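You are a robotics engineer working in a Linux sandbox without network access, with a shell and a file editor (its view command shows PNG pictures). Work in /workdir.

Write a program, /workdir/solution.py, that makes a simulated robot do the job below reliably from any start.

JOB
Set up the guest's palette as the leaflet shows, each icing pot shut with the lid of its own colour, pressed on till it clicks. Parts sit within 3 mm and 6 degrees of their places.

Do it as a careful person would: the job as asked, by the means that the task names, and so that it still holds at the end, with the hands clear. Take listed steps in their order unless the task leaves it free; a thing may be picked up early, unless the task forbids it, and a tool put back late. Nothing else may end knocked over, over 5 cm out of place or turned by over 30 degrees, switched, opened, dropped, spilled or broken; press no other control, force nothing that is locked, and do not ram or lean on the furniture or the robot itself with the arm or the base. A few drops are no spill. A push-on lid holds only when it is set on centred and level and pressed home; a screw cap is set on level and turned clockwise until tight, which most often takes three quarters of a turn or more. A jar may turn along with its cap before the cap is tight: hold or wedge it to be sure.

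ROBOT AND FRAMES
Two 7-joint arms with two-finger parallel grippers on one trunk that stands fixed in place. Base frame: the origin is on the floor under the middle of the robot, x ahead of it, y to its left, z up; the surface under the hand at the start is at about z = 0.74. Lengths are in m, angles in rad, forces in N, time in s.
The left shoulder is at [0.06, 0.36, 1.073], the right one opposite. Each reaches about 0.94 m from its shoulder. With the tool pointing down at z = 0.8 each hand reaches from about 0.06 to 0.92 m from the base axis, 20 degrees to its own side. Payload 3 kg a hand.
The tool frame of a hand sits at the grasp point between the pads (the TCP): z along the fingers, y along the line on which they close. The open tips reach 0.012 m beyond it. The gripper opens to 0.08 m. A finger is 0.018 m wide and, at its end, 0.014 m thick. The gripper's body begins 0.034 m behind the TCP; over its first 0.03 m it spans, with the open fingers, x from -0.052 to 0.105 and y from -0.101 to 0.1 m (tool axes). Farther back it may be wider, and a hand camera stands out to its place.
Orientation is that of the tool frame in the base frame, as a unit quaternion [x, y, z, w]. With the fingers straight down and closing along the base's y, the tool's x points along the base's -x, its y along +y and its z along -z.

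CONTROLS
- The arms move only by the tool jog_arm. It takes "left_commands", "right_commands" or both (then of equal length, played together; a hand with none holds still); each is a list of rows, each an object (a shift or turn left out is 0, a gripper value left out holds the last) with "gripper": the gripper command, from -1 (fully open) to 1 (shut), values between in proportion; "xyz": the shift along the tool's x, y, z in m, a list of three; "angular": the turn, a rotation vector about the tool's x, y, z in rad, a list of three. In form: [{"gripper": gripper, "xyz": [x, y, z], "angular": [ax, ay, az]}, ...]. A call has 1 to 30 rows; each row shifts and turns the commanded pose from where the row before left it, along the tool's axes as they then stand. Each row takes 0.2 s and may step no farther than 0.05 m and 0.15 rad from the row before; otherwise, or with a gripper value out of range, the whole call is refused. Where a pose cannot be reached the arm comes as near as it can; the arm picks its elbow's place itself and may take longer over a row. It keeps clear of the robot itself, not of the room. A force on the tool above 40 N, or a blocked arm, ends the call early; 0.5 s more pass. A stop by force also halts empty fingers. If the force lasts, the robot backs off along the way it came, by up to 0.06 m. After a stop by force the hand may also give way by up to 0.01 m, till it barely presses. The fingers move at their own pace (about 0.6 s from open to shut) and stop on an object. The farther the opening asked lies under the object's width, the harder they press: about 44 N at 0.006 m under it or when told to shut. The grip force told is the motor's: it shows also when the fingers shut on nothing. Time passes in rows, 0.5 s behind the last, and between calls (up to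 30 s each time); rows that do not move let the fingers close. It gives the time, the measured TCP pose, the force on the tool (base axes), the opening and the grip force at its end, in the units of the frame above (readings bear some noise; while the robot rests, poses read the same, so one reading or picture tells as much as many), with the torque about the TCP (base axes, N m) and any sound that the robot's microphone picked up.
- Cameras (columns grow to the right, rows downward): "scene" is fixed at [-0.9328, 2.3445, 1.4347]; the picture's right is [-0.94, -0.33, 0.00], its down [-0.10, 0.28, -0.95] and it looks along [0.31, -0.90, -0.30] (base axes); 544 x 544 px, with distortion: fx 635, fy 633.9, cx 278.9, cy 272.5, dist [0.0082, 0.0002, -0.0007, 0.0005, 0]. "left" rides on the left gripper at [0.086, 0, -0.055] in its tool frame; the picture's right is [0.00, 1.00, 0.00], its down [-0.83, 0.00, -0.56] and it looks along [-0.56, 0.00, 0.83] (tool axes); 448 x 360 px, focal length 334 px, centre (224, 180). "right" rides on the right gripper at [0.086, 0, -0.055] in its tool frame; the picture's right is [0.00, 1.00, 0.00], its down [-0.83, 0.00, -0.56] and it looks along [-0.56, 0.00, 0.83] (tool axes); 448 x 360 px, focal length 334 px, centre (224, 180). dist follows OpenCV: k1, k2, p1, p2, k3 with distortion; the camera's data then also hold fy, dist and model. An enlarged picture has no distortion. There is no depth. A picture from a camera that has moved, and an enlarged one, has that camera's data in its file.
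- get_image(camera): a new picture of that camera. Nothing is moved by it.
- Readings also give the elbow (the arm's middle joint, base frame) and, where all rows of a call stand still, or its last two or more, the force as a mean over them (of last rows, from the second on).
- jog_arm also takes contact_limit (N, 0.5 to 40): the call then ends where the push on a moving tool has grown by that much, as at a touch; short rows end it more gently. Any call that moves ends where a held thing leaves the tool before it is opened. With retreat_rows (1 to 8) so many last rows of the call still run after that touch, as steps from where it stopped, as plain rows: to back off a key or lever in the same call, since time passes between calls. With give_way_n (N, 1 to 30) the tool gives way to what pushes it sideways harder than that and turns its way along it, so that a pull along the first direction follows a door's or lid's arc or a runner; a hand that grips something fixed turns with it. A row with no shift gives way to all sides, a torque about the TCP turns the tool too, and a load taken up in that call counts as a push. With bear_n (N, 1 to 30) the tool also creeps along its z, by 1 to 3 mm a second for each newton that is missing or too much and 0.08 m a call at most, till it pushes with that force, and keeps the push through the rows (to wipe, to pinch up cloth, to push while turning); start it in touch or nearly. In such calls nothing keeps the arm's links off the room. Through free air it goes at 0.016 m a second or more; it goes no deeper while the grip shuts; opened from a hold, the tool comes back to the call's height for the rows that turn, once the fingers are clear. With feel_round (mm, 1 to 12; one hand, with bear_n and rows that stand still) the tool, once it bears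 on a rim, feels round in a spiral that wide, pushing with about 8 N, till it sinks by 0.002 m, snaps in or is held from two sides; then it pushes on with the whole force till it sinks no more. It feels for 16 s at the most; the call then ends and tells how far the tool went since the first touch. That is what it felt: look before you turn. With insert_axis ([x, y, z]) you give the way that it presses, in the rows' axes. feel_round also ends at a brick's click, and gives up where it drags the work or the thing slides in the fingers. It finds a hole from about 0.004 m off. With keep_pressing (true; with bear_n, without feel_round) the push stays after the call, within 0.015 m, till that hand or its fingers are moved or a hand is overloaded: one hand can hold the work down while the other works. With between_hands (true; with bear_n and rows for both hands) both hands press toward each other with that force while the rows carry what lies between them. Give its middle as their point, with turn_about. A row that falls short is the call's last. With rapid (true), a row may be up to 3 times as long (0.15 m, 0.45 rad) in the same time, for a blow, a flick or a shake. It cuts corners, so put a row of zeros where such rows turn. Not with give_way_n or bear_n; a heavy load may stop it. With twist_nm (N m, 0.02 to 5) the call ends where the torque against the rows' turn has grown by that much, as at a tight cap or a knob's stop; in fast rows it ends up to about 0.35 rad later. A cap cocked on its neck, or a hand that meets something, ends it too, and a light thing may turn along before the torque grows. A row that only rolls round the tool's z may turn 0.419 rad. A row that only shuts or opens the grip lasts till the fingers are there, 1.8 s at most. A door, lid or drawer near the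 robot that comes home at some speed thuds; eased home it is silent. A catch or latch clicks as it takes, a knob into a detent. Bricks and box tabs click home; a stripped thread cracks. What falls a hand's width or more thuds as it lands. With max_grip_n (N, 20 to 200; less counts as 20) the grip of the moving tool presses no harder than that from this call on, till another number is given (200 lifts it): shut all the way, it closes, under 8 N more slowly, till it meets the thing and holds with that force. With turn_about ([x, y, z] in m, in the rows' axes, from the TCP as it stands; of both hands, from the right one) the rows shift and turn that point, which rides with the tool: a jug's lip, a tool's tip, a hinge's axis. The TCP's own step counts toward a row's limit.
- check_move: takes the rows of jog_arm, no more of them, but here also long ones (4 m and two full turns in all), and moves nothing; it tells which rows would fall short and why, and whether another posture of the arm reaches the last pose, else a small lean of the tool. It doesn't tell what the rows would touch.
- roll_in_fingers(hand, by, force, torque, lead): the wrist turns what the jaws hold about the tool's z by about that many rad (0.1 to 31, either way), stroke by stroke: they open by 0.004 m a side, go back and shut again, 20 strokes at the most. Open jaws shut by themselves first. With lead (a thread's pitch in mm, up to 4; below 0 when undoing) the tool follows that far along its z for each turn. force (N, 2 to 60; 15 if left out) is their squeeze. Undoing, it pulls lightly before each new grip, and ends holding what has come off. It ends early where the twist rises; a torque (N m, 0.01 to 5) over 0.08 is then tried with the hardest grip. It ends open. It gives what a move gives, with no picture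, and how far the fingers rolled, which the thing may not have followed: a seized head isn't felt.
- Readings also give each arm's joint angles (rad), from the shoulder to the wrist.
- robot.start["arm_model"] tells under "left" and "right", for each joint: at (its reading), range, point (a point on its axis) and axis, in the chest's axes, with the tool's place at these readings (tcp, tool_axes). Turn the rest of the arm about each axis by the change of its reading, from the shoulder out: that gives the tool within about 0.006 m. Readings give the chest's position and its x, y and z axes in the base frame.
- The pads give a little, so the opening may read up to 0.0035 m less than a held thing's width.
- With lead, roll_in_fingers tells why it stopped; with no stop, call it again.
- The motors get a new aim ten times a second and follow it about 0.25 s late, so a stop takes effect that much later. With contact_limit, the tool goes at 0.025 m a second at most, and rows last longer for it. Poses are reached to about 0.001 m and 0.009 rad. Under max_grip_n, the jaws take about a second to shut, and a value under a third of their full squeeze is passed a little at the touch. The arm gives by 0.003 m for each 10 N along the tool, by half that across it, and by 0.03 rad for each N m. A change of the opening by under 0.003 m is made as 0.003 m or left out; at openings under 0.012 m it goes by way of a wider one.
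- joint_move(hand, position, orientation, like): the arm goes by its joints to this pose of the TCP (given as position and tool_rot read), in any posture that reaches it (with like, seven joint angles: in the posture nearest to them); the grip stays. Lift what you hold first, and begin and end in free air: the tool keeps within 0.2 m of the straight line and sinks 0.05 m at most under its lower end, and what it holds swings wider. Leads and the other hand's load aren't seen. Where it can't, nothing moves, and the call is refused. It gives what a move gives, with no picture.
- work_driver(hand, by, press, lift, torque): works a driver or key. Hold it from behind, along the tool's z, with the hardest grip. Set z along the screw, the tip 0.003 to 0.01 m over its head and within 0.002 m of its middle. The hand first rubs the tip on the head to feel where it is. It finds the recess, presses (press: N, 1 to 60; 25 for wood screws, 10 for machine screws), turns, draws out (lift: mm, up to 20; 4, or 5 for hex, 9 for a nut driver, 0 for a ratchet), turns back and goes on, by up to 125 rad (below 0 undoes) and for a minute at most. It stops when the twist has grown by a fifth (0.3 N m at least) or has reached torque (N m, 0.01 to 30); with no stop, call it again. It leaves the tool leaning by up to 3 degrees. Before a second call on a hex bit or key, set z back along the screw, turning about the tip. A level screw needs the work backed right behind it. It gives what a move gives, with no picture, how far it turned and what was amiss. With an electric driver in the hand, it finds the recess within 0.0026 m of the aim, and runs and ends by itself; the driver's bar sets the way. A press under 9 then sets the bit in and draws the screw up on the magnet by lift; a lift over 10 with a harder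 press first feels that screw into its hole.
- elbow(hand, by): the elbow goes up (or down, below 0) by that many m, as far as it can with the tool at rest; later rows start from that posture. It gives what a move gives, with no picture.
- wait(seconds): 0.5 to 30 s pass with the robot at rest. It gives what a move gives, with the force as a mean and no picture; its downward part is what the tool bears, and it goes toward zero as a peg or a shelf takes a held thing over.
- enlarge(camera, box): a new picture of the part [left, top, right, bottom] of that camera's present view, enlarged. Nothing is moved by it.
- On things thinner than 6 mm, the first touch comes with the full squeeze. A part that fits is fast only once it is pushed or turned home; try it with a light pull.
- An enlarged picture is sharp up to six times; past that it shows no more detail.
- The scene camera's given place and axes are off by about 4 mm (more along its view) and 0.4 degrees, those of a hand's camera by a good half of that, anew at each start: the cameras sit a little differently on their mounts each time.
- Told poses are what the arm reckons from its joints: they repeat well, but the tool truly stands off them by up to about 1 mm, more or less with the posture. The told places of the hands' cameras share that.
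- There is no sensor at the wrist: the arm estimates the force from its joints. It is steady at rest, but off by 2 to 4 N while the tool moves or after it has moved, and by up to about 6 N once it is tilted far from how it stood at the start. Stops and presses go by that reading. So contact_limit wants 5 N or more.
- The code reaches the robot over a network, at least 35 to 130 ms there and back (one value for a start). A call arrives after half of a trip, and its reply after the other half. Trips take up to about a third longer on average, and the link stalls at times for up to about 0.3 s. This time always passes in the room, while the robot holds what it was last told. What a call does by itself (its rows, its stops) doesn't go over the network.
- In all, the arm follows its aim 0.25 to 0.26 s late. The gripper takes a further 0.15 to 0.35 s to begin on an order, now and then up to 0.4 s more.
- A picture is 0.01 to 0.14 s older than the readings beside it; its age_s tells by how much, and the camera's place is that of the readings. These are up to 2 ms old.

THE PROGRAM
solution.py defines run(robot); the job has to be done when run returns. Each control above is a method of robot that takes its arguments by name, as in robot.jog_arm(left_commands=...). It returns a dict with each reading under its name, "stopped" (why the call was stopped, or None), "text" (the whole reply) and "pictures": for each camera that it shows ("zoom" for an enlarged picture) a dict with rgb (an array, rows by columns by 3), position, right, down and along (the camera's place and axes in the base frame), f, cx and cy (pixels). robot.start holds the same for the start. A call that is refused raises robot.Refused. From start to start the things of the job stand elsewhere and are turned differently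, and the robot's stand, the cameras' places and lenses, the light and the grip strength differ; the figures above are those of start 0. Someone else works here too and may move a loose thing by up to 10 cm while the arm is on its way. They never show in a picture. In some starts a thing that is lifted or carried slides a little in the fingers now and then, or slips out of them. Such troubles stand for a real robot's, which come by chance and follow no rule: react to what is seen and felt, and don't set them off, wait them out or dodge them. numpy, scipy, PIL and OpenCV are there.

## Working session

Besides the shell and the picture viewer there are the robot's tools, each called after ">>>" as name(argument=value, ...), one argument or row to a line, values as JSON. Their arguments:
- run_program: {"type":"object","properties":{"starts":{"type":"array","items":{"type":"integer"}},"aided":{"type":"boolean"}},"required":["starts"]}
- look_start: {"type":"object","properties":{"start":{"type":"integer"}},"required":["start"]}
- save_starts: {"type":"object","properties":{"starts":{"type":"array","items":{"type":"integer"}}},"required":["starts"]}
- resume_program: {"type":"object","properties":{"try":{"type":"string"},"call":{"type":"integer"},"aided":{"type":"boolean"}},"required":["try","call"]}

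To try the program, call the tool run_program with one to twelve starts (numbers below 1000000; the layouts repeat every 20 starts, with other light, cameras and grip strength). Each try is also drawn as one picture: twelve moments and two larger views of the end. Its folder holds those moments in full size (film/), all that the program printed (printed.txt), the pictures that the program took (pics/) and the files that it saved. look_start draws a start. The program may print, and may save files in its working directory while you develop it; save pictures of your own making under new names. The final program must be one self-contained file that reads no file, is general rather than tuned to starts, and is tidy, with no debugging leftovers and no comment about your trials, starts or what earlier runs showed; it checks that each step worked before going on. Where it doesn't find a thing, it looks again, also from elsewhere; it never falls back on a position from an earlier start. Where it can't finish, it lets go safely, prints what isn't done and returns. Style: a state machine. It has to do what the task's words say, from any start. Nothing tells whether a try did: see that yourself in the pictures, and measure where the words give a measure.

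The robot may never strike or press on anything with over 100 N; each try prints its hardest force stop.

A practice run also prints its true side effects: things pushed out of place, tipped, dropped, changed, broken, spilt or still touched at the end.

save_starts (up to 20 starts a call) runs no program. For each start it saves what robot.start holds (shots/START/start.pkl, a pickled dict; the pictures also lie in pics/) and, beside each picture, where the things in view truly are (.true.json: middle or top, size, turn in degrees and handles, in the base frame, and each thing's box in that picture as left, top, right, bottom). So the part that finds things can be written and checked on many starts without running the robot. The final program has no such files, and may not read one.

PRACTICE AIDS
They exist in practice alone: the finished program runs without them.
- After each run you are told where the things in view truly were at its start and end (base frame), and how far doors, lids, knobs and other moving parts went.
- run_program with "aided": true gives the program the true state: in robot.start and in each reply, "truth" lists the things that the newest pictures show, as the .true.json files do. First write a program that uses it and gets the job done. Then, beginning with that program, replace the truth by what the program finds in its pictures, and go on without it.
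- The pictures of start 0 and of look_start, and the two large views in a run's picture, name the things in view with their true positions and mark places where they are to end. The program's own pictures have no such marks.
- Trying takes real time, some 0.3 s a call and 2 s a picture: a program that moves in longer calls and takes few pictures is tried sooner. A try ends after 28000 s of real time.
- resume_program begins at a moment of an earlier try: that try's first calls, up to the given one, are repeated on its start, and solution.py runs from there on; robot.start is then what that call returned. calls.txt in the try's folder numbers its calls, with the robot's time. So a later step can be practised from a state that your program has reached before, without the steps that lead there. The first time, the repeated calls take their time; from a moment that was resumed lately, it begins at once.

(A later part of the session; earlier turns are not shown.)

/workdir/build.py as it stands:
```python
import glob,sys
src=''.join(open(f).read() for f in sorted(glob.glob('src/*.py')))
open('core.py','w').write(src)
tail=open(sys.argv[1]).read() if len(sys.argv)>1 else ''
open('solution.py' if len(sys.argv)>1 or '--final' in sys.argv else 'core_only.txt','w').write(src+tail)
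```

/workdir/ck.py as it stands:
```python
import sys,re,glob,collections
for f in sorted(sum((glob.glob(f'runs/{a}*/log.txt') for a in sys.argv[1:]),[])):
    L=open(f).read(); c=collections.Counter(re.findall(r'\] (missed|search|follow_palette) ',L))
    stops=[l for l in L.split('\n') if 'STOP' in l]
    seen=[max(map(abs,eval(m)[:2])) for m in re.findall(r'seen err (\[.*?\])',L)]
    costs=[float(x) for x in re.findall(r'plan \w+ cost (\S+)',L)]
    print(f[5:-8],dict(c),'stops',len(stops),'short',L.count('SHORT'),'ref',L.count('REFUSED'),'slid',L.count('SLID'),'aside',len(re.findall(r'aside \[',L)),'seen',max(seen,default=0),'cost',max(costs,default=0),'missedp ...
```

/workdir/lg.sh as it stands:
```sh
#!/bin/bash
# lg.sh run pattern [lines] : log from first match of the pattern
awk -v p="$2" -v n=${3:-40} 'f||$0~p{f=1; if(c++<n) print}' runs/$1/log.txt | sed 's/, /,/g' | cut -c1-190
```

>>> run_program(
  starts=[37,42,43,44,45,46,47,48,49,57],
  aided=true,
)

```text
start 37: the program ran to its end; ended at 830 s after 632 calls; force stops 0; side effects: none; picture: runs/023_start37/film.png
truly, at the start (base frame, m): welled palette middle [0.52, 0.055, 0.757], turned -90.0 degrees; icing pot middle [0.354, 0.164, 0.757], turned -139.0 degrees; icing pot middle [0.672, 0.082, 0.757], turned 7.0 degrees; icing pot middle [0.513, 0.257, 0.757], turned 77.0 degrees; icing pot middle [0.436, 0.269, 0.757], turned 94.0 degrees; icing pot middle [0.345, 0.076, 0.757], turned -23.0 degrees; icing pot middle [0.447, 0.342, 0.757], turned 94.0 degrees; sprinkle shaker middle [0.623, 0.318, 0.77], turned -63.0 degrees; sprinkle shaker middle [0.717, 0.319, 0.77], turned -89.0 degrees; round brush middle [0.63, -0.138, 0.813], turned -90.0 degrees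; flat brush middle [0.63, -0.19, 0.806], turned -90.0 degrees; pot lid middle [0.539, -0.165, 0.745], turned 21.0 degrees; pot lid middle [0.36, 0.006, 0.745], turned -93.0 degrees; pot lid middle [0.671, -0.296, 0.745], turned -66.0 degrees; pot lid middle [0.575, -0.277, 0.745], turned -130.0 degrees; pot lid middle [0.382, -0.158, 0.745], turned 56.0 degrees
truly, at the end (base frame, m): welled palette middle [0.521, 0.056, 0.757], turned -90.0 degrees; icing pot middle [0.602, 0.03, 0.76], turned -139.0 degrees; icing pot middle [0.58, -0.03, 0.76], turned -15.0 degrees; icing pot middle [0.53, -0.064, 0.76], turned 69.0 degrees; icing pot middle [0.474, -0.041, 0.76], turned 96.0 degrees; icing pot middle [0.439, 0.077, 0.76], turned 93.0 degrees; sprinkle shaker middle [0.539, 0.016, 0.773], turned -65.0 degrees; sprinkle shaker middle [0.492, 0.043, 0.773], turned -81.0 degrees; round brush middle [0.459, 0.134, 0.812], turned -90.0 degrees; flat brush middle [0.489, 0.173, 0.806], turned -89.0 degrees; pot lid middle [0.602, 0.03, 0.775], turned 20.0 degrees; pot lid middle [0.58, -0.03, 0.775], turned -78.0 degrees; pot lid middle [0.53, -0.064, 0.775], turned 34.0 degrees; pot lid middle [0.474, -0.041, 0.775], turned -86.0 degrees; pot lid middle [0.444, 0.014, 0.775], turned 63.0 degrees; pot lid middle [0.439, 0.077, 0.775], turned -172.0 degrees
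The black shaker has slipped out of the fingers.
The palette is set up.

start 42: the program ran to its end; ended at 831 s after 602 calls; force stops 0; side effects: none; picture: runs/023_start42/film.png
truly, at the start (base frame, m): welled palette middle [0.47, 0.005, 0.757], turned -90.0 degrees; icing pot middle [0.417, 0.273, 0.757], turned -106.0 degrees; icing pot middle [0.45, 0.203, 0.757], turned 136.0 degrees; icing pot middle [0.561, 0.219, 0.757], turned -62.0 degrees; icing pot middle [0.33, 0.275, 0.757], turned -100.0 degrees; icing pot middle [0.278, 0.14, 0.757], turned 1.0 degrees; icing pot middle [0.544, 0.292, 0.757], turned 137.0 degrees; sprinkle shaker middle [0.639, 0.103, 0.77], turned 26.0 degrees; sprinkle shaker middle [0.291, 0.208, 0.77], turned -63.0 degrees; round brush middle [0.628, -0.137, 0.813], turned -87.0 degrees; flat brush middle [0.631, -0.188, 0.806], turned -87.0 degrees; pot lid middle [0.403, -0.326, 0.745], turned -53.0 degrees; pot lid middle [0.524, -0.241, 0.745], turned -131.0 degrees; pot lid middle [0.412, -0.235, 0.745], turned 107.0 degrees; brush block middle [0.63, -0.163, 0.756], turned -87.0 degrees; gable biscuit middle [0.571, -0.46, 0.807], turned -90.0 degrees
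truly, at the end (base frame, m): welled palette middle [0.474, 0.007, 0.757], turned -90.0 degrees; icing pot middle [0.555, -0.019, 0.76], turned -106.0 degrees; icing pot middle [0.532, -0.079, 0.76], turned 135.0 degrees; icing pot middle [0.482, -0.114, 0.76], turned -63.0 degrees; icing pot middle [0.426, -0.091, 0.76], turned -99.0 degrees; icing pot middle [0.392, 0.027, 0.76], turned 132.0 degrees; sprinkle shaker middle [0.491, -0.033, 0.773], turned -12.0 degrees; sprinkle shaker middle [0.445, -0.007, 0.773], turned -123.0 degrees; round brush middle [0.411, 0.085, 0.812], turned -88.0 degrees; flat brush middle [0.441, 0.124, 0.806], turned -90.0 degrees; pot lid middle [0.555, -0.019, 0.775], turned -31.0 degrees; pot lid middle [0.532, -0.079, 0.775], turned -146.0 degrees; pot lid middle [0.482, -0.114, 0.775], turned 98.0 degrees; pot lid middle [0.426, -0.091, 0.775], turned 62.0 degrees; pot lid middle [0.396, -0.036, 0.775], turned 84.0 degrees; pot lid middle [0.392, 0.027, 0.775], turned 110.0 degrees
The teal pot has slipped out of the fingers.
The palette is set up.

start 43: the program ran to its end; ended at 756 s after 569 calls; force stops 0; side effects: none; picture: runs/023_start43/film.png
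truly, at the start (base frame, m): welled palette middle [0.585, -0.009, 0.757], turned 3.0 degrees; icing pot middle [0.725, 0.188, 0.757], turned -139.0 degrees; icing pot middle [0.574, 0.291, 0.757], turned 37.0 degrees; icing pot middle [0.43, 0.23, 0.757], turned 97.0 degrees; icing pot middle [0.418, 0.166, 0.757], turned 99.0 degrees; icing pot middle [0.648, 0.177, 0.757], turned -179.0 degrees; sprinkle shaker middle [0.585, 0.188, 0.77], turned 171.0 degrees; sprinkle shaker middle [0.734, 0.299, 0.77], turned -124.0 degrees; round brush middle [0.671, -0.211, 0.813], turned -92.0 degrees; flat brush middle [0.669, -0.263, 0.806], turned -92.0 degrees; pot lid middle [0.453, -0.181, 0.745], turned 90.0 degrees; pot lid middle [0.489, -0.274, 0.745], turned 14.0 degrees; pot lid middle [0.54, -0.176, 0.745], turned -84.0 degrees; pot lid middle [0.588, -0.288, 0.745], turned -63.0 degrees; pot lid middle [0.409, -0.285, 0.745], turned 135.0 degrees; pot lid middle [0.716, -0.339, 0.745], turned -5.0 degrees
truly, at the end (base frame, m): welled palette middle [0.587, -0.007, 0.757], turned 3.0 degrees; icing pot middle [0.669, 0.056, 0.76], turned 179.0 degrees; icing pot middle [0.707, 0.008, 0.76], turned 33.0 degrees; icing pot middle [0.688, -0.05, 0.76], turned 94.0 degrees; icing pot middle [0.635, -0.083, 0.76], turned 103.0 degrees; icing pot middle [0.571, -0.091, 0.76], turned 177.0 degrees; sprinkle shaker middle [0.626, 0.013, 0.773], turned 129.0 degrees; sprinkle shaker middle [0.603, -0.036, 0.773], turned -165.0 degrees; round brush middle [0.513, -0.074, 0.812], turned -96.0 degrees; flat brush middle [0.472, -0.047, 0.806], turned -176.0 degrees; pot lid middle [0.609, 0.074, 0.775], turned 86.0 degrees; pot lid middle [0.669, 0.056, 0.775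], turned -5.0 degrees; pot lid middle [0.707, 0.008, 0.775], turned -20.0 degrees; pot lid middle [0.688, -0.05, 0.775], turned -67.0 degrees; pot lid middle [0.635, -0.083, 0.775], turned 138.0 degrees; pot lid middle [0.571, -0.091, 0.775], turned -77.0 degrees
The palette is set up.

start 44: the program ran to its end; ended at 809 s after 602 calls; force stops 0; side effects: none; picture: runs/023_start44/film.png
truly, at the start (base frame, m): welled palette middle [0.468, -0.008, 0.757], turned -90.0 degrees; icing pot middle [0.309, 0.113, 0.757], turned 98.0 degrees; icing pot middle [0.415, 0.245, 0.757], turned -142.0 degrees; icing pot middle [0.324, 0.262, 0.757], turned -174.0 degrees; icing pot middle [0.61, 0.262, 0.757], turned -22.0 degrees; icing pot middle [0.3, 0.186, 0.757], turned 115.0 degrees; sprinkle shaker middle [0.486, 0.271, 0.77], turned 116.0 degrees; sprinkle shaker middle [0.62, 0.06, 0.77], turned -103.0 degrees; round brush middle [0.576, -0.214, 0.813], turned -90.0 degrees; flat brush middle [0.576, -0.266, 0.806], turned -90.0 degrees; pot lid middle [0.657, -0.347, 0.745], turned -167.0 degrees; pot lid middle [0.671, -0.271, 0.745], turned -112.0 degrees; pot lid middle [0.303, -0.315, 0.745], turned -67.0 degrees; pot lid middle [0.501, -0.226, 0.745], turned -84.0 degrees; brush block middle [0.576, -0.24, 0.756], turned -90.0 degrees; gable biscuit middle [0.571, -0.46, 0.807], turned -90.0 degrees
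truly, at the end (base frame, m): welled palette middle [0.469, -0.008, 0.757], turned -90.0 degrees; icing pot middle [0.549, -0.034, 0.76], turned 98.0 degrees; icing pot middle [0.527, -0.094, 0.76], turned -61.0 degrees; icing pot middle [0.476, -0.128, 0.76], turned -142.0 degrees; icing pot middle [0.42, -0.105, 0.76], turned 149.0 degrees; icing pot middle [0.391, -0.05, 0.76], turned -22.0 degrees; icing pot middle [0.386, 0.013, 0.76], turned 114.0 degrees; sprinkle shaker middle [0.486, -0.048, 0.773], turned 115.0 degrees; sprinkle shaker middle [0.439, -0.021, 0.773], turned -134.0 degrees; round brush middle [0.407, 0.071, 0.812], turned -83.0 degrees; flat brush middle [0.437, 0.11, 0.806], turned -90.0 degrees; pot lid middle [0.549, -0.034, 0.775], turned 171.0 degrees; pot lid middle [0.527, -0.094, 0.775], turned -105.0 degrees; pot lid middle [0.476, -0.128, 0.775], turned -75.0 degrees; pot lid middle [0.42, -0.105, 0.775], turned -134.0 degrees; pot lid middle [0.391, -0.05, 0.775], turned -142.0 degrees
The pink pot is no longer where it was.
The palette is set up.

start 45: the program ran to its end; ended at 840 s after 597 calls; force stops 0; side effects: none; picture: runs/023_start45/film.png
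truly, at the start (base frame, m): welled palette middle [0.57, 0.105, 0.757], turned -90.0 degrees; icing pot middle [0.406, 0.276, 0.757], turned 143.0 degrees; icing pot middle [0.624, 0.305, 0.757], turned -169.0 degrees; icing pot middle [0.744, 0.172, 0.757], turned -68.0 degrees; icing pot middle [0.433, 0.371, 0.757], turned -40.0 degrees; icing pot middle [0.738, 0.264, 0.757], turned -69.0 degrees; icing pot middle [0.414, 0.154, 0.757], turned -126.0 degrees; sprinkle shaker middle [0.584, 0.367, 0.77], turned -53.0 degrees; sprinkle shaker middle [0.654, 0.391, 0.77], turned -123.0 degrees; round brush middle [0.654, -0.105, 0.813], turned -125.0 degrees; flat brush middle [0.624, -0.148, 0.806], turned -125.0 degrees; pot lid middle [0.499, -0.182, 0.745], turned 42.0 degrees; pot lid middle [0.719, -0.229, 0.745], turned 8.0 degrees; pot lid middle [0.402, -0.227, 0.745], turned -96.0 degrees; pot lid middle [0.801, -0.143, 0.745], turned -127.0 degrees; pot lid middle [0.423, -0.108, 0.745], turned 77.0 degrees
truly, at the end (base frame, m): welled palette middle [0.573, 0.105, 0.757], turned -90.0 degrees; icing pot middle [0.654, 0.079, 0.76], turned 143.0 degrees; icing pot middle [0.632, 0.02, 0.76], turned -133.0 degrees; icing pot middle [0.582, -0.015, 0.76], turned -91.0 degrees; icing pot middle [0.526, 0.008, 0.76], turned -48.0 degrees; icing pot middle [0.492, 0.125, 0.76], turned -124.0 degrees; sprinkle shaker middle [0.591, 0.066, 0.773], turned -53.0 degrees; sprinkle shaker middle [0.544, 0.091, 0.773], turned -123.0 degrees; round brush middle [0.511, 0.183, 0.812], turned -133.0 degrees; flat brush middle [0.54, 0.222, 0.806], turned -89.0 degrees; pot lid middle [0.654, 0.079, 0.775], turned 42.0 degrees; pot lid middle [0.632, 0.02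, 0.775], turned 126.0 degrees; pot lid middle [0.582, -0.015, 0.775], turned -118.0 degrees; pot lid middle [0.526, 0.008, 0.775], turned -59.0 degrees; pot lid middle [0.496, 0.062, 0.775], turned 76.0 degrees; pot lid middle [0.492, 0.125, 0.775], turned 33.0 degrees
The palette is set up.

start 46: the program ran to its end; ended at 772 s after 567 calls; force stops 0; side effects: none; picture: runs/023_start46/film.png
truly, at the start (base frame, m): welled palette middle [0.62, -0.045, 0.757], turned -90.0 degrees; icing pot middle [0.504, 0.162, 0.757], turned 174.0 degrees; icing pot middle [0.641, 0.187, 0.757], turned -40.0 degrees; icing pot middle [0.46, 0.236, 0.757], turned -23.0 degrees; icing pot middle [0.845, 0.239, 0.757], turned -133.0 degrees; icing pot middle [0.437, 0.08, 0.757], turned 99.0 degrees; sprinkle shaker middle [0.807, 0.118, 0.77], turned -152.0 degrees; sprinkle shaker middle [0.776, 0.202, 0.77], turned -112.0 degrees; round brush middle [0.753, -0.262, 0.813], turned -97.0 degrees; flat brush middle [0.747, -0.314, 0.806], turned -97.0 degrees; pot lid middle [0.449, 0.009, 0.745], turned 0.0 degrees; pot lid middle [0.849, -0.302, 0.745], turned 146.0 degrees; pot lid middle [0.592, -0.384, 0.745], turned 37.0 degrees; pot lid middle [0.507, -0.251, 0.745], turned 134.0 degrees; pot lid middle [0.465, -0.383, 0.745], turned -159.0 degrees; pot lid middle [0.599, -0.292, 0.745], turned 140.0 degrees
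truly, at the end (base frame, m): welled palette middle [0.624, -0.047, 0.757], turned -89.0 degrees; icing pot middle [0.705, -0.073, 0.76], turned 174.0 degrees; icing pot middle [0.683, -0.132, 0.76], turned 84.0 degrees; icing pot middle [0.633, -0.167, 0.76], turned -40.0 degrees; icing pot middle [0.576, -0.145, 0.76], turned -27.0 degrees; icing pot middle [0.547, -0.091, 0.76], turned -163.0 degrees; icing pot middle [0.542, -0.028, 0.76], turned 100.0 degrees; sprinkle shaker middle [0.642, -0.087, 0.773], turned -151.0 degrees; sprinkle shaker middle [0.594, -0.061, 0.773], turned -97.0 degrees; round brush middle [0.561, 0.03, 0.812], turned -96.0 degrees; flat brush middle [0.59, 0.069, 0.806], turned -89.0 degrees; pot lid middle [0.705, -0.073, 0.775], turned 8.0 degrees; pot lid middle [0.683, -0.132, 0.775], turned 160.0 degrees; pot lid middle [0.633, -0.167, 0.775], turned 67.0 degrees; pot lid middle [0.576, -0.145, 0.775], turned 98.0 degrees; pot lid middle [0.547, -0.091, 0.775], turned -114.0 degrees
The palette is set up.

start 47: the program ran to its end; ended at 805 s after 621 calls; force stops 0; side effects: none; picture: runs/023_start47/film.png
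truly, at the start (base frame, m): welled palette middle [0.62, -0.145, 0.757], turned -90.0 degrees; icing pot middle [0.638, 0.096, 0.757], turned -141.0 degrees; icing pot middle [0.474, 0.049, 0.757], turned 80.0 degrees; icing pot middle [0.553, 0.067, 0.757], turned -96.0 degrees; icing pot middle [0.431, 0.129, 0.757], turned -71.0 degrees; icing pot middle [0.538, 0.138, 0.757], turned -36.0 degrees; icing pot middle [0.782, 0.001, 0.757], turned 44.0 degrees; sprinkle shaker middle [0.622, 0.166, 0.77], turned 160.0 degrees; sprinkle shaker middle [0.825, 0.119, 0.77], turned 130.0 degrees; round brush middle [0.733, -0.348, 0.813], turned -98.0 degrees; flat brush middle [0.726, -0.4, 0.806], turned -98.0 degrees; pot lid middle [0.493, -0.444, 0.745], turned 77.0 degrees; pot lid middle [0.87, -0.451, 0.745], turned 75.0 degrees; pot lid middle [0.458, -0.234, 0.745], turned 150.0 degrees; pot lid middle [0.498, -0.354, 0.745], turned 49.0 degrees; pot lid middle [0.448, -0.071, 0.745], turned -133.0 degrees
truly, at the end (base frame, m): welled palette middle [0.623, -0.142, 0.757], turned -89.0 degrees; icing pot middle [0.704, -0.168, 0.76], turned -148.0 degrees; icing pot middle [0.683, -0.227, 0.76], turned 79.0 degrees; icing pot middle [0.633, -0.263, 0.76], turned -132.0 degrees; icing pot middle [0.576, -0.24, 0.76], turned -93.0 degrees; icing pot middle [0.546, -0.186, 0.76], turned -35.0 degrees; sprinkle shaker middle [0.594, -0.157, 0.773], turned 138.0 degrees; round brush middle [0.56, -0.065, 0.812], turned -97.0 degrees; pot lid middle [0.704, -0.168, 0.775], turned 85.0 degrees; pot lid middle [0.683, -0.227, 0.775], turned 76.0 degrees; pot lid middle [0.633, -0.263, 0.775], turned 150.0 degrees; pot lid middle [0.576, -0.24, 0.775],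 turned 26.0 degrees; pot lid middle [0.546, -0.186, 0.775], turned -80.0 degrees; pot lid middle [0.541, -0.123, 0.775], turned 135.0 degrees; roof biscuit middle [0.475, -0.611, 0.744], turned -88.0 degrees
The palette is set up.

start 48: the program ran to its end; ended at 783 s after 569 calls; force stops 0; side effects: none; picture: runs/023_start48/film.png
truly, at the start (base frame, m): welled palette middle [0.61, -0.087, 0.757], turned -96.0 degrees; icing pot middle [0.501, 0.198, 0.757], turned 87.0 degrees; icing pot middle [0.416, 0.14, 0.757], turned 95.0 degrees; icing pot middle [0.797, 0.132, 0.757], turned 163.0 degrees; icing pot middle [0.422, -0.065, 0.757], turned 60.0 degrees; icing pot middle [0.427, 0.069, 0.757], turned -152.0 degrees; icing pot middle [0.377, -0.132, 0.757], turned 172.0 degrees; sprinkle shaker middle [0.568, 0.13, 0.77], turned -40.0 degrees; sprinkle shaker middle [0.696, 0.174, 0.77], turned -173.0 degrees; round brush middle [0.612, -0.306, 0.813], turned -93.0 degrees; flat brush middle [0.609, -0.358, 0.806], turned -93.0 degrees; pot lid middle [0.509, -0.405, 0.745], turned 79.0 degrees; pot lid middle [0.499, -0.297, 0.745], turned 160.0 degrees; pot lid middle [0.706, -0.311, 0.745], turned -132.0 degrees; pot lid middle [0.415, -0.221, 0.745], turned 41.0 degrees; pot lid middle [0.409, -0.413, 0.745], turned -98.0 degrees
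truly, at the end (base frame, m): welled palette middle [0.613, -0.087, 0.757], turned -97.0 degrees; icing pot middle [0.69, -0.122, 0.76], turned 58.0 degrees; icing pot middle [0.661, -0.179, 0.76], turned 88.0 degrees; icing pot middle [0.608, -0.207, 0.76], turned 164.0 degrees; icing pot middle [0.553, -0.178, 0.76], turned 45.0 degrees; sprinkle shaker middle [0.626, -0.129, 0.773], turned -38.0 degrees; sprinkle shaker middle [0.582, -0.098, 0.773], turned -165.0 degrees; pot lid middle [0.69, -0.122, 0.775], turned 94.0 degrees; pot lid middle [0.661, -0.179, 0.775], turned 164.0 degrees; pot lid middle [0.608, -0.207, 0.775], turned -132.0 degrees; pot lid middle [0.553, -0.178, 0.775], turned -11.0 degrees; pot lid middle [0.531, -0.12, 0.775], turned -52.0 degrees; roof biscuit middle [0.425, -0.561, 0.744], turned -88.0 degrees; roof biscuit middle [0.512, -0.559, 0.744], turned -92.0 degrees; wall biscuit middle [0.587, -0.56, 0.778], turned -90.0 degrees
The palette is set up.

start 49: the program ran to its end; ended at 766 s after 568 calls; force stops 0; side effects: none; picture: runs/023_start49/film.png
truly, at the start (base frame, m): welled palette middle [0.472, -0.163, 0.757], turned -90.0 degrees; icing pot middle [0.483, 0.047, 0.757], turned -118.0 degrees; icing pot middle [0.396, 0.079, 0.757], turned 63.0 degrees; icing pot middle [0.595, 0.057, 0.757], turned -154.0 degrees; icing pot middle [0.322, 0.083, 0.757], turned -105.0 degrees; icing pot middle [0.313, 0.018, 0.757], turned 170.0 degrees; icing pot middle [0.645, -0.205, 0.757], turned -172.0 degrees; sprinkle shaker middle [0.316, -0.096, 0.77], turned -175.0 degrees; sprinkle shaker middle [0.688, 0.163, 0.77], turned -153.0 degrees; round brush middle [0.575, -0.359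, 0.813], turned -90.0 degrees; flat brush middle [0.575, -0.411, 0.806], turned -90.0 degrees; pot lid middle [0.385, -0.394, 0.745], turned 64.0 degrees; pot lid middle [0.492, -0.399, 0.745], turned -68.0 degrees; pot lid middle [0.506, -0.489, 0.745], turned -79.0 degrees; pot lid middle [0.313, -0.488, 0.745], turned 141.0 degrees; pot lid middle [0.758, -0.416, 0.745], turned 119.0 degrees
truly, at the end (base frame, m): welled palette middle [0.473, -0.161, 0.757], turned -89.0 degrees; icing pot middle [0.554, -0.187, 0.76], turned -118.0 degrees; icing pot middle [0.532, -0.246, 0.76], turned 56.0 degrees; icing pot middle [0.483, -0.281, 0.76], turned -154.0 degrees; icing pot middle [0.426, -0.259, 0.76], turned -134.0 degrees; icing pot middle [0.391, -0.141, 0.76], turned -156.0 degrees; sprinkle shaker middle [0.491, -0.201, 0.773], turned -144.0 degrees; sprinkle shaker middle [0.444, -0.176, 0.773], turned -138.0 degrees; round brush middle [0.41, -0.084, 0.812], turned -89.0 degrees; flat brush middle [0.439, -0.044, 0.806], turned 91.0 degrees; pot lid middle [0.554, -0.187, 0.775], turned 66.0 degrees; pot lid middle [0.532, -0.246, 0.775], turned 176.0 degrees; pot lid middle [0.483, -0.281, 0.775], turned -83.0 degrees; pot lid middle [0.426, -0.259, 0.775], turned -24.0 degrees; pot lid middle [0.396, -0.205, 0.775], turned -128.0 degrees; pot lid middle [0.391, -0.141, 0.775], turned 83.0 degrees
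The palette is set up.

start 57: the program ran to its end; ended at 760 s after 566 calls; force stops 0; side effects: none; picture: runs/023_start57/film.png
truly, at the start (base frame, m): welled palette middle [0.52, 0.055, 0.757], turned -90.0 degrees; icing pot middle [0.354, 0.164, 0.757], turned -139.0 degrees; icing pot middle [0.672, 0.082, 0.757], turned 7.0 degrees; icing pot middle [0.513, 0.257, 0.757], turned 77.0 degrees; icing pot middle [0.436, 0.269, 0.757], turned 94.0 degrees; icing pot middle [0.345, 0.076, 0.757], turned -23.0 degrees; icing pot middle [0.447, 0.342, 0.757], turned 94.0 degrees; sprinkle shaker middle [0.623, 0.318, 0.77], turned -63.0 degrees; sprinkle shaker middle [0.717, 0.319, 0.77], turned -89.0 degrees; round brush middle [0.63, -0.138, 0.813], turned -90.0 degrees; flat brush middle [0.63, -0.19, 0.806], turned -90.0 degrees; pot lid middle [0.539, -0.165, 0.745], turned 21.0 degrees; pot lid middle [0.36, 0.006, 0.745], turned -93.0 degrees; pot lid middle [0.671, -0.296, 0.745], turned -66.0 degrees; pot lid middle [0.575, -0.277, 0.745], turned -130.0 degrees; brush block middle [0.63, -0.164, 0.756], turned -90.0 degrees
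truly, at the end (base frame, m): welled palette middle [0.522, 0.057, 0.757], turned -90.0 degrees; icing pot middle [0.602, 0.03, 0.76], turned -138.0 degrees; icing pot middle [0.58, -0.029, 0.76], turned -16.0 degrees; icing pot middle [0.53, -0.063, 0.76], turned 68.0 degrees; icing pot middle [0.473, -0.04, 0.76], turned 94.0 degrees; icing pot middle [0.44, 0.078, 0.76], turned 94.0 degrees; sprinkle shaker middle [0.54, 0.017, 0.773], turned -64.0 degrees; sprinkle shaker middle [0.492, 0.044, 0.773], turned -82.0 degrees; round brush middle [0.46, 0.135, 0.812], turned -90.0 degrees; flat brush middle [0.49, 0.175, 0.806], turned -90.0 degrees; pot lid middle [0.602, 0.03, 0.775], turned 21.0 degrees; pot lid middle [0.58, -0.029, 0.775], turned -79.0 degrees; pot lid middle [0.53, -0.063, 0.775], turned 32.0 degrees; pot lid middle [0.473, -0.04, 0.775], turned -85.0 degrees; pot lid middle [0.444, 0.015, 0.775], turned 63.0 degrees; pot lid middle [0.44, 0.078, 0.775], turned -172.0 degrees
The palette is set up.
```

```bash
cd /workdir; python ck.py 021 023 | cut -c1-230; python sm.py 023 | grep -v "^==" | cut -c1-200
```

```text
021_start30 {'search': 2} stops 4 short 0 ref 0 slid 0 aside 0 seen 2.0 cost 14.95 missedparts [] end 469 645.1 1236.111
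021_start31 {'search': 1} stops 4 short 0 ref 0 slid 0 aside 0 seen 119.2 cost 6.44 missedparts [] end 459 640.3 1205.426
021_start32 {'search': 1} stops 0 short 0 ref 0 slid 0 aside 0 seen 1.6 cost 7.04 missedparts [] end 444 605.9 1179.446
021_start33 {} stops 1 short 0 ref 0 slid 0 aside 0 seen 88.7 cost 6.97 missedparts [] end 414 567.7 1151.434
021_start34 {'search': 1} stops 1 short 0 ref 0 slid 0 aside 0 seen 80.2 cost 3.77 missedparts [] end 486 666.0 1218.564
021_start35 {'search': 3} stops 2 short 0 ref 0 slid 0 aside 0 seen 1.6 cost 5.12 missedparts [] end 491 660.0 1239.060
021_start36 {} stops 1 short 0 ref 0 slid 0 aside 1 seen 1.5 cost 7.5 missedparts [] end 438 598.3 1221.398
021_start37 {'missed': 2, 'search': 17} stops 17 short 0 ref 0 slid 1 aside 0 seen 130.7 cost 45.26 missedparts ['orange lid', 'orange lid'] end 690 1132.3 1782.75
021_start38 {'search': 2} stops 6 short 0 ref 0 slid 0 aside 0 seen 1.6 cost 3.86 missedparts [] end 477 625.2 1188.132
021_start39 {'search': 4} stops 3 short 0 ref 1 slid 0 aside 0 seen 1.6 cost 4.94 missedparts [] end 515 683.2 1300.315
021_start40 {'search': 2} stops 1 short 0 ref 0 slid 0 aside 0 seen 1.3 cost 4.6 missedparts [] end 465 626.5 1211.670
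021_start41 {'search': 1} stops 1 short 0 ref 0 slid 0 aside 0 seen 1.1 cost 6.93 missedparts [] end 441 613.4 1207.109
023_start37 {'missed': 2, 'search': 1} stops 2 short 0 ref 0 slid 1 aside 0 seen 130.2 cost 8.21 missedparts ['orange lid', 'orange lid'] end 632 830.3 1177.872
023_start42 {'search': 1} stops 4 short 0 ref 0 slid 0 aside 0 seen 2.1 cost 6.7 missedparts [] end 602 830.6 1154.147
023_start43 {} stops 2 short 0 ref 0 slid 0 aside 0 seen 1.2 cost 8.34 missedparts [] end 569 756.1 1134.612
023_start44 {'search': 1} stops 3 short 0 ref 0 slid 0 aside 0 seen 1.4 cost 6.57 missedparts [] end 602 808.7 1152.270
023_start45 {'search': 1} stops 1 short 0 ref 0 slid 0 aside 0 seen 100.9 cost 6.88 missedparts [] end 597 839.6 1191.405
023_start46 {} stops 0 short 0 ref 0 slid 0 aside 0 seen 1.0 cost 9.05 missedparts [] end 567 772.4 1104.653
023_start47 {'search': 1, 'missed': 2} stops 3 short 0 ref 0 slid 1 aside 0 seen 181.4 cost 8.97 missedparts ['teal lid', 'teal lid'] end 621 805.4 1191.038
023_start48 {} stops 0 short 0 ref 0 slid 0 aside 0 seen 133.9 cost 7.55 missedparts [] end 569 782.6 1134.046
023_start49 {} stops 2 short 0 ref 0 slid 0 aside 0 seen 2.0 cost 6.65 missedparts [] end 568 766.2 1140.385
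023_start57 {} stops 1 short 0 ref 0 slid 0 aside 0 seen 1.3 cost 8.21 missedparts [] end 566 759.7 1115.185
#516 black shaker SLIP; z0 e0.9 t0.0/0; P(l c0 rel0 seat)  => OK 70s
#210 teal pot SLIP; z0 e0.4 t0.0/0; P(l c3 rel0 seat)  => OK 69s
#156 pink pot GONE; z0 e1.2 t0.0/0; P(l c3 rel0 seat)  => OK 83s
```

```bash
cd /workdir && ./lg.sh 023_start37 "grasp orange lid" 34; echo; ./lg.sh 023_start47 "grasp teal lid" 34
```

```text
[301 394s 603r] grasp orange lid right
  hold#308 by [-0.6,0.5,0.0] w 0.0456 f 43.5 err [-0.1,0.7,-0.5] tilt 0.3/0
[309 403s 614r] carry orange lid right
[310 405s 618r] aim orange lid right
  load#312 kept by [0.0,0.0,0.0] 0.0deg kin err [-0.2,1.7,-0.0] tilt 0.3/0 err [-0.2,1.7,-0.0] tilt 0.3/0
  pal#312 True seatmove [-0.2,-0.2] sup 0.83/125 err [0.1,1.9,0.0] tilt 0.0/0 miss [1.2,-0.1,46.2]
[314 410s 629r] press orange lid right
  left 5.9 F [-0.8,-1.5,7.7] w 0.0454
  prof MISSED 10.0:-1 9.2:-0 7.7:-0 6.7:2 6.4:5 5.9:8
[319 414s 637r] missed orange lid right
[320 415s 639r] carry orange lid right
[321 416s 641r] aim orange lid right
  load#323 kept by [0.0,0.0,0.0] 0.0deg kin err [0.2,1.8,0.2] tilt 0.2/0 err [0.2,1.8,0.2] tilt 0.2/0
  pal#323 True seatmove [-0.0,0.2] sup 0.85/125 err [-0.0,2.2,0.0] tilt 0.0/0 miss [0.6,-0.1,47.4]
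[325 422s 650r] press orange lid right
  left 5.6 F [-0.4,-4.4,8.2] w 0.0454
  prof MISSED 10.9:0 9.6:-0 7.9:-1 7.6:4 7.1:5 6.2:6 5.6:8
[331 426s 660r] missed orange lid right
[332 428s 662r] carry orange lid right
[333 429s 665r] aim orange lid right
  load#335 SLID by [-0.6,0.0,-0.2] 6.0deg kin err [0.5,1.3,0.1] tilt 0.5/6 err [0.3,0.6,-0.0] tilt 6.3/6
[335 430s 667r] carry orange lid right
[336 432s 669r] aim orange lid right
  load#338 kept by [0.2,0.0,-0.2] 0.0deg kin err [0.1,1.1,0.7] tilt 0.4/0 err [0.2,1.4,0.5] tilt 0.4/0
  pal#338 True seatmove [0.2,0.2] sup 0.88/130 err [0.2,1.3,0.0] tilt 0.0/0 miss [0.5,0.2,47.7]
[340 437s 678r] press orange lid right
  HEARD 350 snap
  left -0.2 F [-1.6,-3.3,18.8] w 0.0454
  prof RELEASE 10.8:-2 9.8:-1 8.4:-1 6.8:-2 4.4:-3 3.3:-3 1.3:-1 1.1:5 1.0:10 0.7:15 -0.2:19
[350 445s 691r] release orange lid right
[352 448s 695r] verify orange lid right
  pal#354 True seatmove [0.2,-0.2] sup 0.67/245 err [0.4,1.1,0.0] tilt 0.0/0 
PRINT The orange lid is in place.
[354 449s 696r] next_part orange lid right

[296 398s 610r] grasp teal lid right
  hold#303 by [-0.3,0.1,0.0] w 0.0452 f 29.2 err [181.3,-49.3,0.5] tilt 0.2/0
[304 407s 623r] carry teal lid right
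[305 413s 638r] aim teal lid right
  load#307 kept by [0.0,0.0,0.0] 0.0deg kin err [90.7,-53.1,78.3] tilt 0.5/0 err [90.7,-53.1,78.3] tilt 0.5/0
  pal#307 True seatmove [-0.2,-0.3] sup 0.90/107 err [0.4,-0.0,0.0] tilt 0.0/0 miss [-0.3,-0.5,48.5]
[309 418s 648r] press teal lid right
  left 6.1 F [-2.2,1.1,10.4] w 0.0452
  prof MISSED 11.1:2 9.9:2 8.3:2 6.8:2 6.7:6 6.3:8 6.1:10
[315 423s 658r] missed teal lid right
[316 424s 661r] carry teal lid right
[317 425s 663r] aim teal lid right
  load#319 kept by [0.1,0.0,-0.3] 1.6deg kin err [90.9,-53.5,78.4] tilt 0.3/0 err [91.0,-53.5,78.1] tilt 1.3/0
  pal#319 True seatmove [0.3,0.2] sup 0.87/114 err [0.7,0.2,0.0] tilt 0.0/0 miss [-0.4,-1.1,48.4]
[321 430s 673r] press teal lid right
  left 5.8 F [-3.8,1.1,9.7] w 0.0452
  prof MISSED 11.1:2 9.8:2 8.3:2 7.6:4 7.4:7 6.4:8 5.8:10
[327 435s 683r] missed teal lid right
[328 436s 685r] carry teal lid right
[329 437s 687r] aim teal lid right
  load#331 SLID by [0.1,0.0,-0.2] 4.4deg kin err [91.4,-52.3,78.4] tilt 0.2/0 err [91.4,-52.3,78.2] tilt 4.3/0
[331 438s 691r] carry teal lid right
[332 440s 694r] aim teal lid right
  load#334 kept by [0.0,0.0,-0.0] 0.0deg kin err [91.3,-52.9,77.9] tilt 0.3/0 err [91.3,-52.9,77.9] tilt 0.3/0
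  pal#334 True seatmove [0.1,0.2] sup 0.91/115 err [0.8,0.3,0.0] tilt 0.0/0 miss [-0.0,-0.6,48.1]
[336 445s 703r] press teal lid right
  HEARD 345 snap
  left -0.0 F [-3.6,-0.1,16.8] w 0.0452
  prof RELEASE 11.4:2 9.3:2 8.2:1 6.7:3 6.0:4 3.4:2 1.2:3 1.0:8 0.7:15 -0.0:17
[345 453s 720r] release teal lid right
[347 456s 724r] verify teal lid right
  pal#349 True seatmove [-0.6,-0.7] sup 0.76/227 err [0.3,-0.1,0.0] tilt 0.0/0 
PRINT The teal lid is in place.
[349 457s 726r] next_part teal lid right
```

```bash
cd /workdir && for f in runs/01[0-68-9]*/log.txt runs/02[13]*/log.txt; do grep -q "FORCED" $f || grep -H -B4 "has slipped" $f | grep -E "slipped|STOP" | cut -c6-150 | sed 's/log.txt.//; s/ (.* hand): what the.*//; s/jog_arm//'; done | cut -c1-120
```

```text
010_start4/PRINT The yellow lid has slipped out of the fingers.
012_start10/  STOP 281  {} stopped in row 2 (left hand): the held thing left the tool; the commanded pose is now the mea
012_start10/PRINT The white shaker has slipped out of the fingers.
012_start11/  STOP 77  {} stopped in row 2 (right hand): the held thing left the tool; the commanded pose is now the mea
012_start11/PRINT The pink pot has slipped out of the fingers.
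012_start13/  STOP 63  {} stopped in row 1 (right hand): the held thing left the tool; the commanded pose is now the mea
012_start13/PRINT The green pot has slipped out of the fingers.
012_start13/  STOP 119  {} stopped in row 8 (right hand): the held thing left the tool; the commanded pose is now the me
012_start13/PRINT The yellow pot has slipped out of the fingers.
012_start4/  STOP 62  {} stopped in row 5 (right hand): the held thing left the tool; the commanded pose is now the meas
012_start4/PRINT The green pot has slipped out of the fingers.
012_start8/  STOP 341  {} stopped in row 5 (left hand): the held thing left the tool; the commanded pose is now the meas
012_start8/PRINT The white shaker has slipped out of the fingers.
012_start8/  STOP 356  {} stopped in row 2 (left hand): the held thing left the tool; the commanded pose is now the meas
012_start8/PRINT The white shaker has slipped out of the fingers.
018_start13/  STOP 200  {} stopped in row 3 (right hand): the held thing left the tool; the commanded pose is now the me
018_start13/PRINT The orange lid has slipped out of the fingers.
018_start7/  STOP 364  {} stopped in row 2 (right hand): the held thing left the tool; the commanded pose is now the mea
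018_start7/PRINT The black shaker has slipped out of the fingers.
019_start23/  STOP 349  {} stopped in row 6 (left hand): the held thing left the tool; the commanded pose is now the mea
019_start23/PRINT The black shaker has slipped out of the fingers.
019_start8/  STOP 111  {} stopped in row 18 (right hand): the held thing left the tool; the commanded pose is now the me
019_start8/PRINT The yellow pot has slipped out of the fingers.
021_start30/  STOP 92  {} stopped in row 8 (right hand): the held thing left the tool; the commanded pose is now the mea
021_start30/PRINT The pink pot has slipped out of the fingers.
021_start35/  STOP 77  {} stopped in row 1 (left hand): the held thing left the tool; the commanded pose is now the meas
021_start35/PRINT The green pot has slipped out of the fingers.
021_start39/  STOP 135  {} stopped in row 2 (left hand): the held thing left the tool; the commanded pose is now the mea
021_start39/PRINT The yellow pot has slipped out of the fingers.
023_start37/  STOP 516  {} stopped in row 5 (left hand): the held thing left the tool; the commanded pose is now the mea
023_start37/PRINT The black shaker has slipped out of the fingers.
023_start42/  STOP 210  {} stopped in row 2 (left hand): the held thing left the tool; the commanded pose is now the mea
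023_start42/PRINT The teal pot has slipped out of the fingers.
```

```bash
cd /workdir && ls && cat mk.sh && wc -l src/*.py
```

```text
build.py
ck.py
core.py
core_only.txt
dev.py
ed.py
geo.npy
geo.py
ident.pkl
joints.txt
lg.sh
lib0.py
log.txt
mk.sh
mont.py
o1.txt
o2.txt
ortho.npy
pics
prof.py
refine_pal.py
runs
shots
sm.py
solution.py
src
src_v1
src_v2
src_v3
start0
sv
t1.py
t2.py
t3.py
t4.py
t_a.py
t_any.py
t_br.py
t_cl.py
t_find.py
t_id.py
t_pl.py
t_pot.py
t_st.py
t_st2.py
tail.py
tail_drop.py
tail_probe.py
tail_survey.py
tv.py
v
#!/bin/bash
cd /workdir
if [ "$1" = drop ]; then cat tail.py tail_drop.py > /tmp/td.py; python build.py /tmp/td.py; elif [ "$1" = final ]; then python build.py; cp core.py solution.py; else python build.py tail.py; fi; python -c "import solution"
  125 src/a_head.py
  525 src/b_vision.py
  201 src/c_find.py
   39 src/d_stereo.py
  120 src/e_scene.py
  360 src/f_hand.py
  546 src/g_job.py
 1916 total
```

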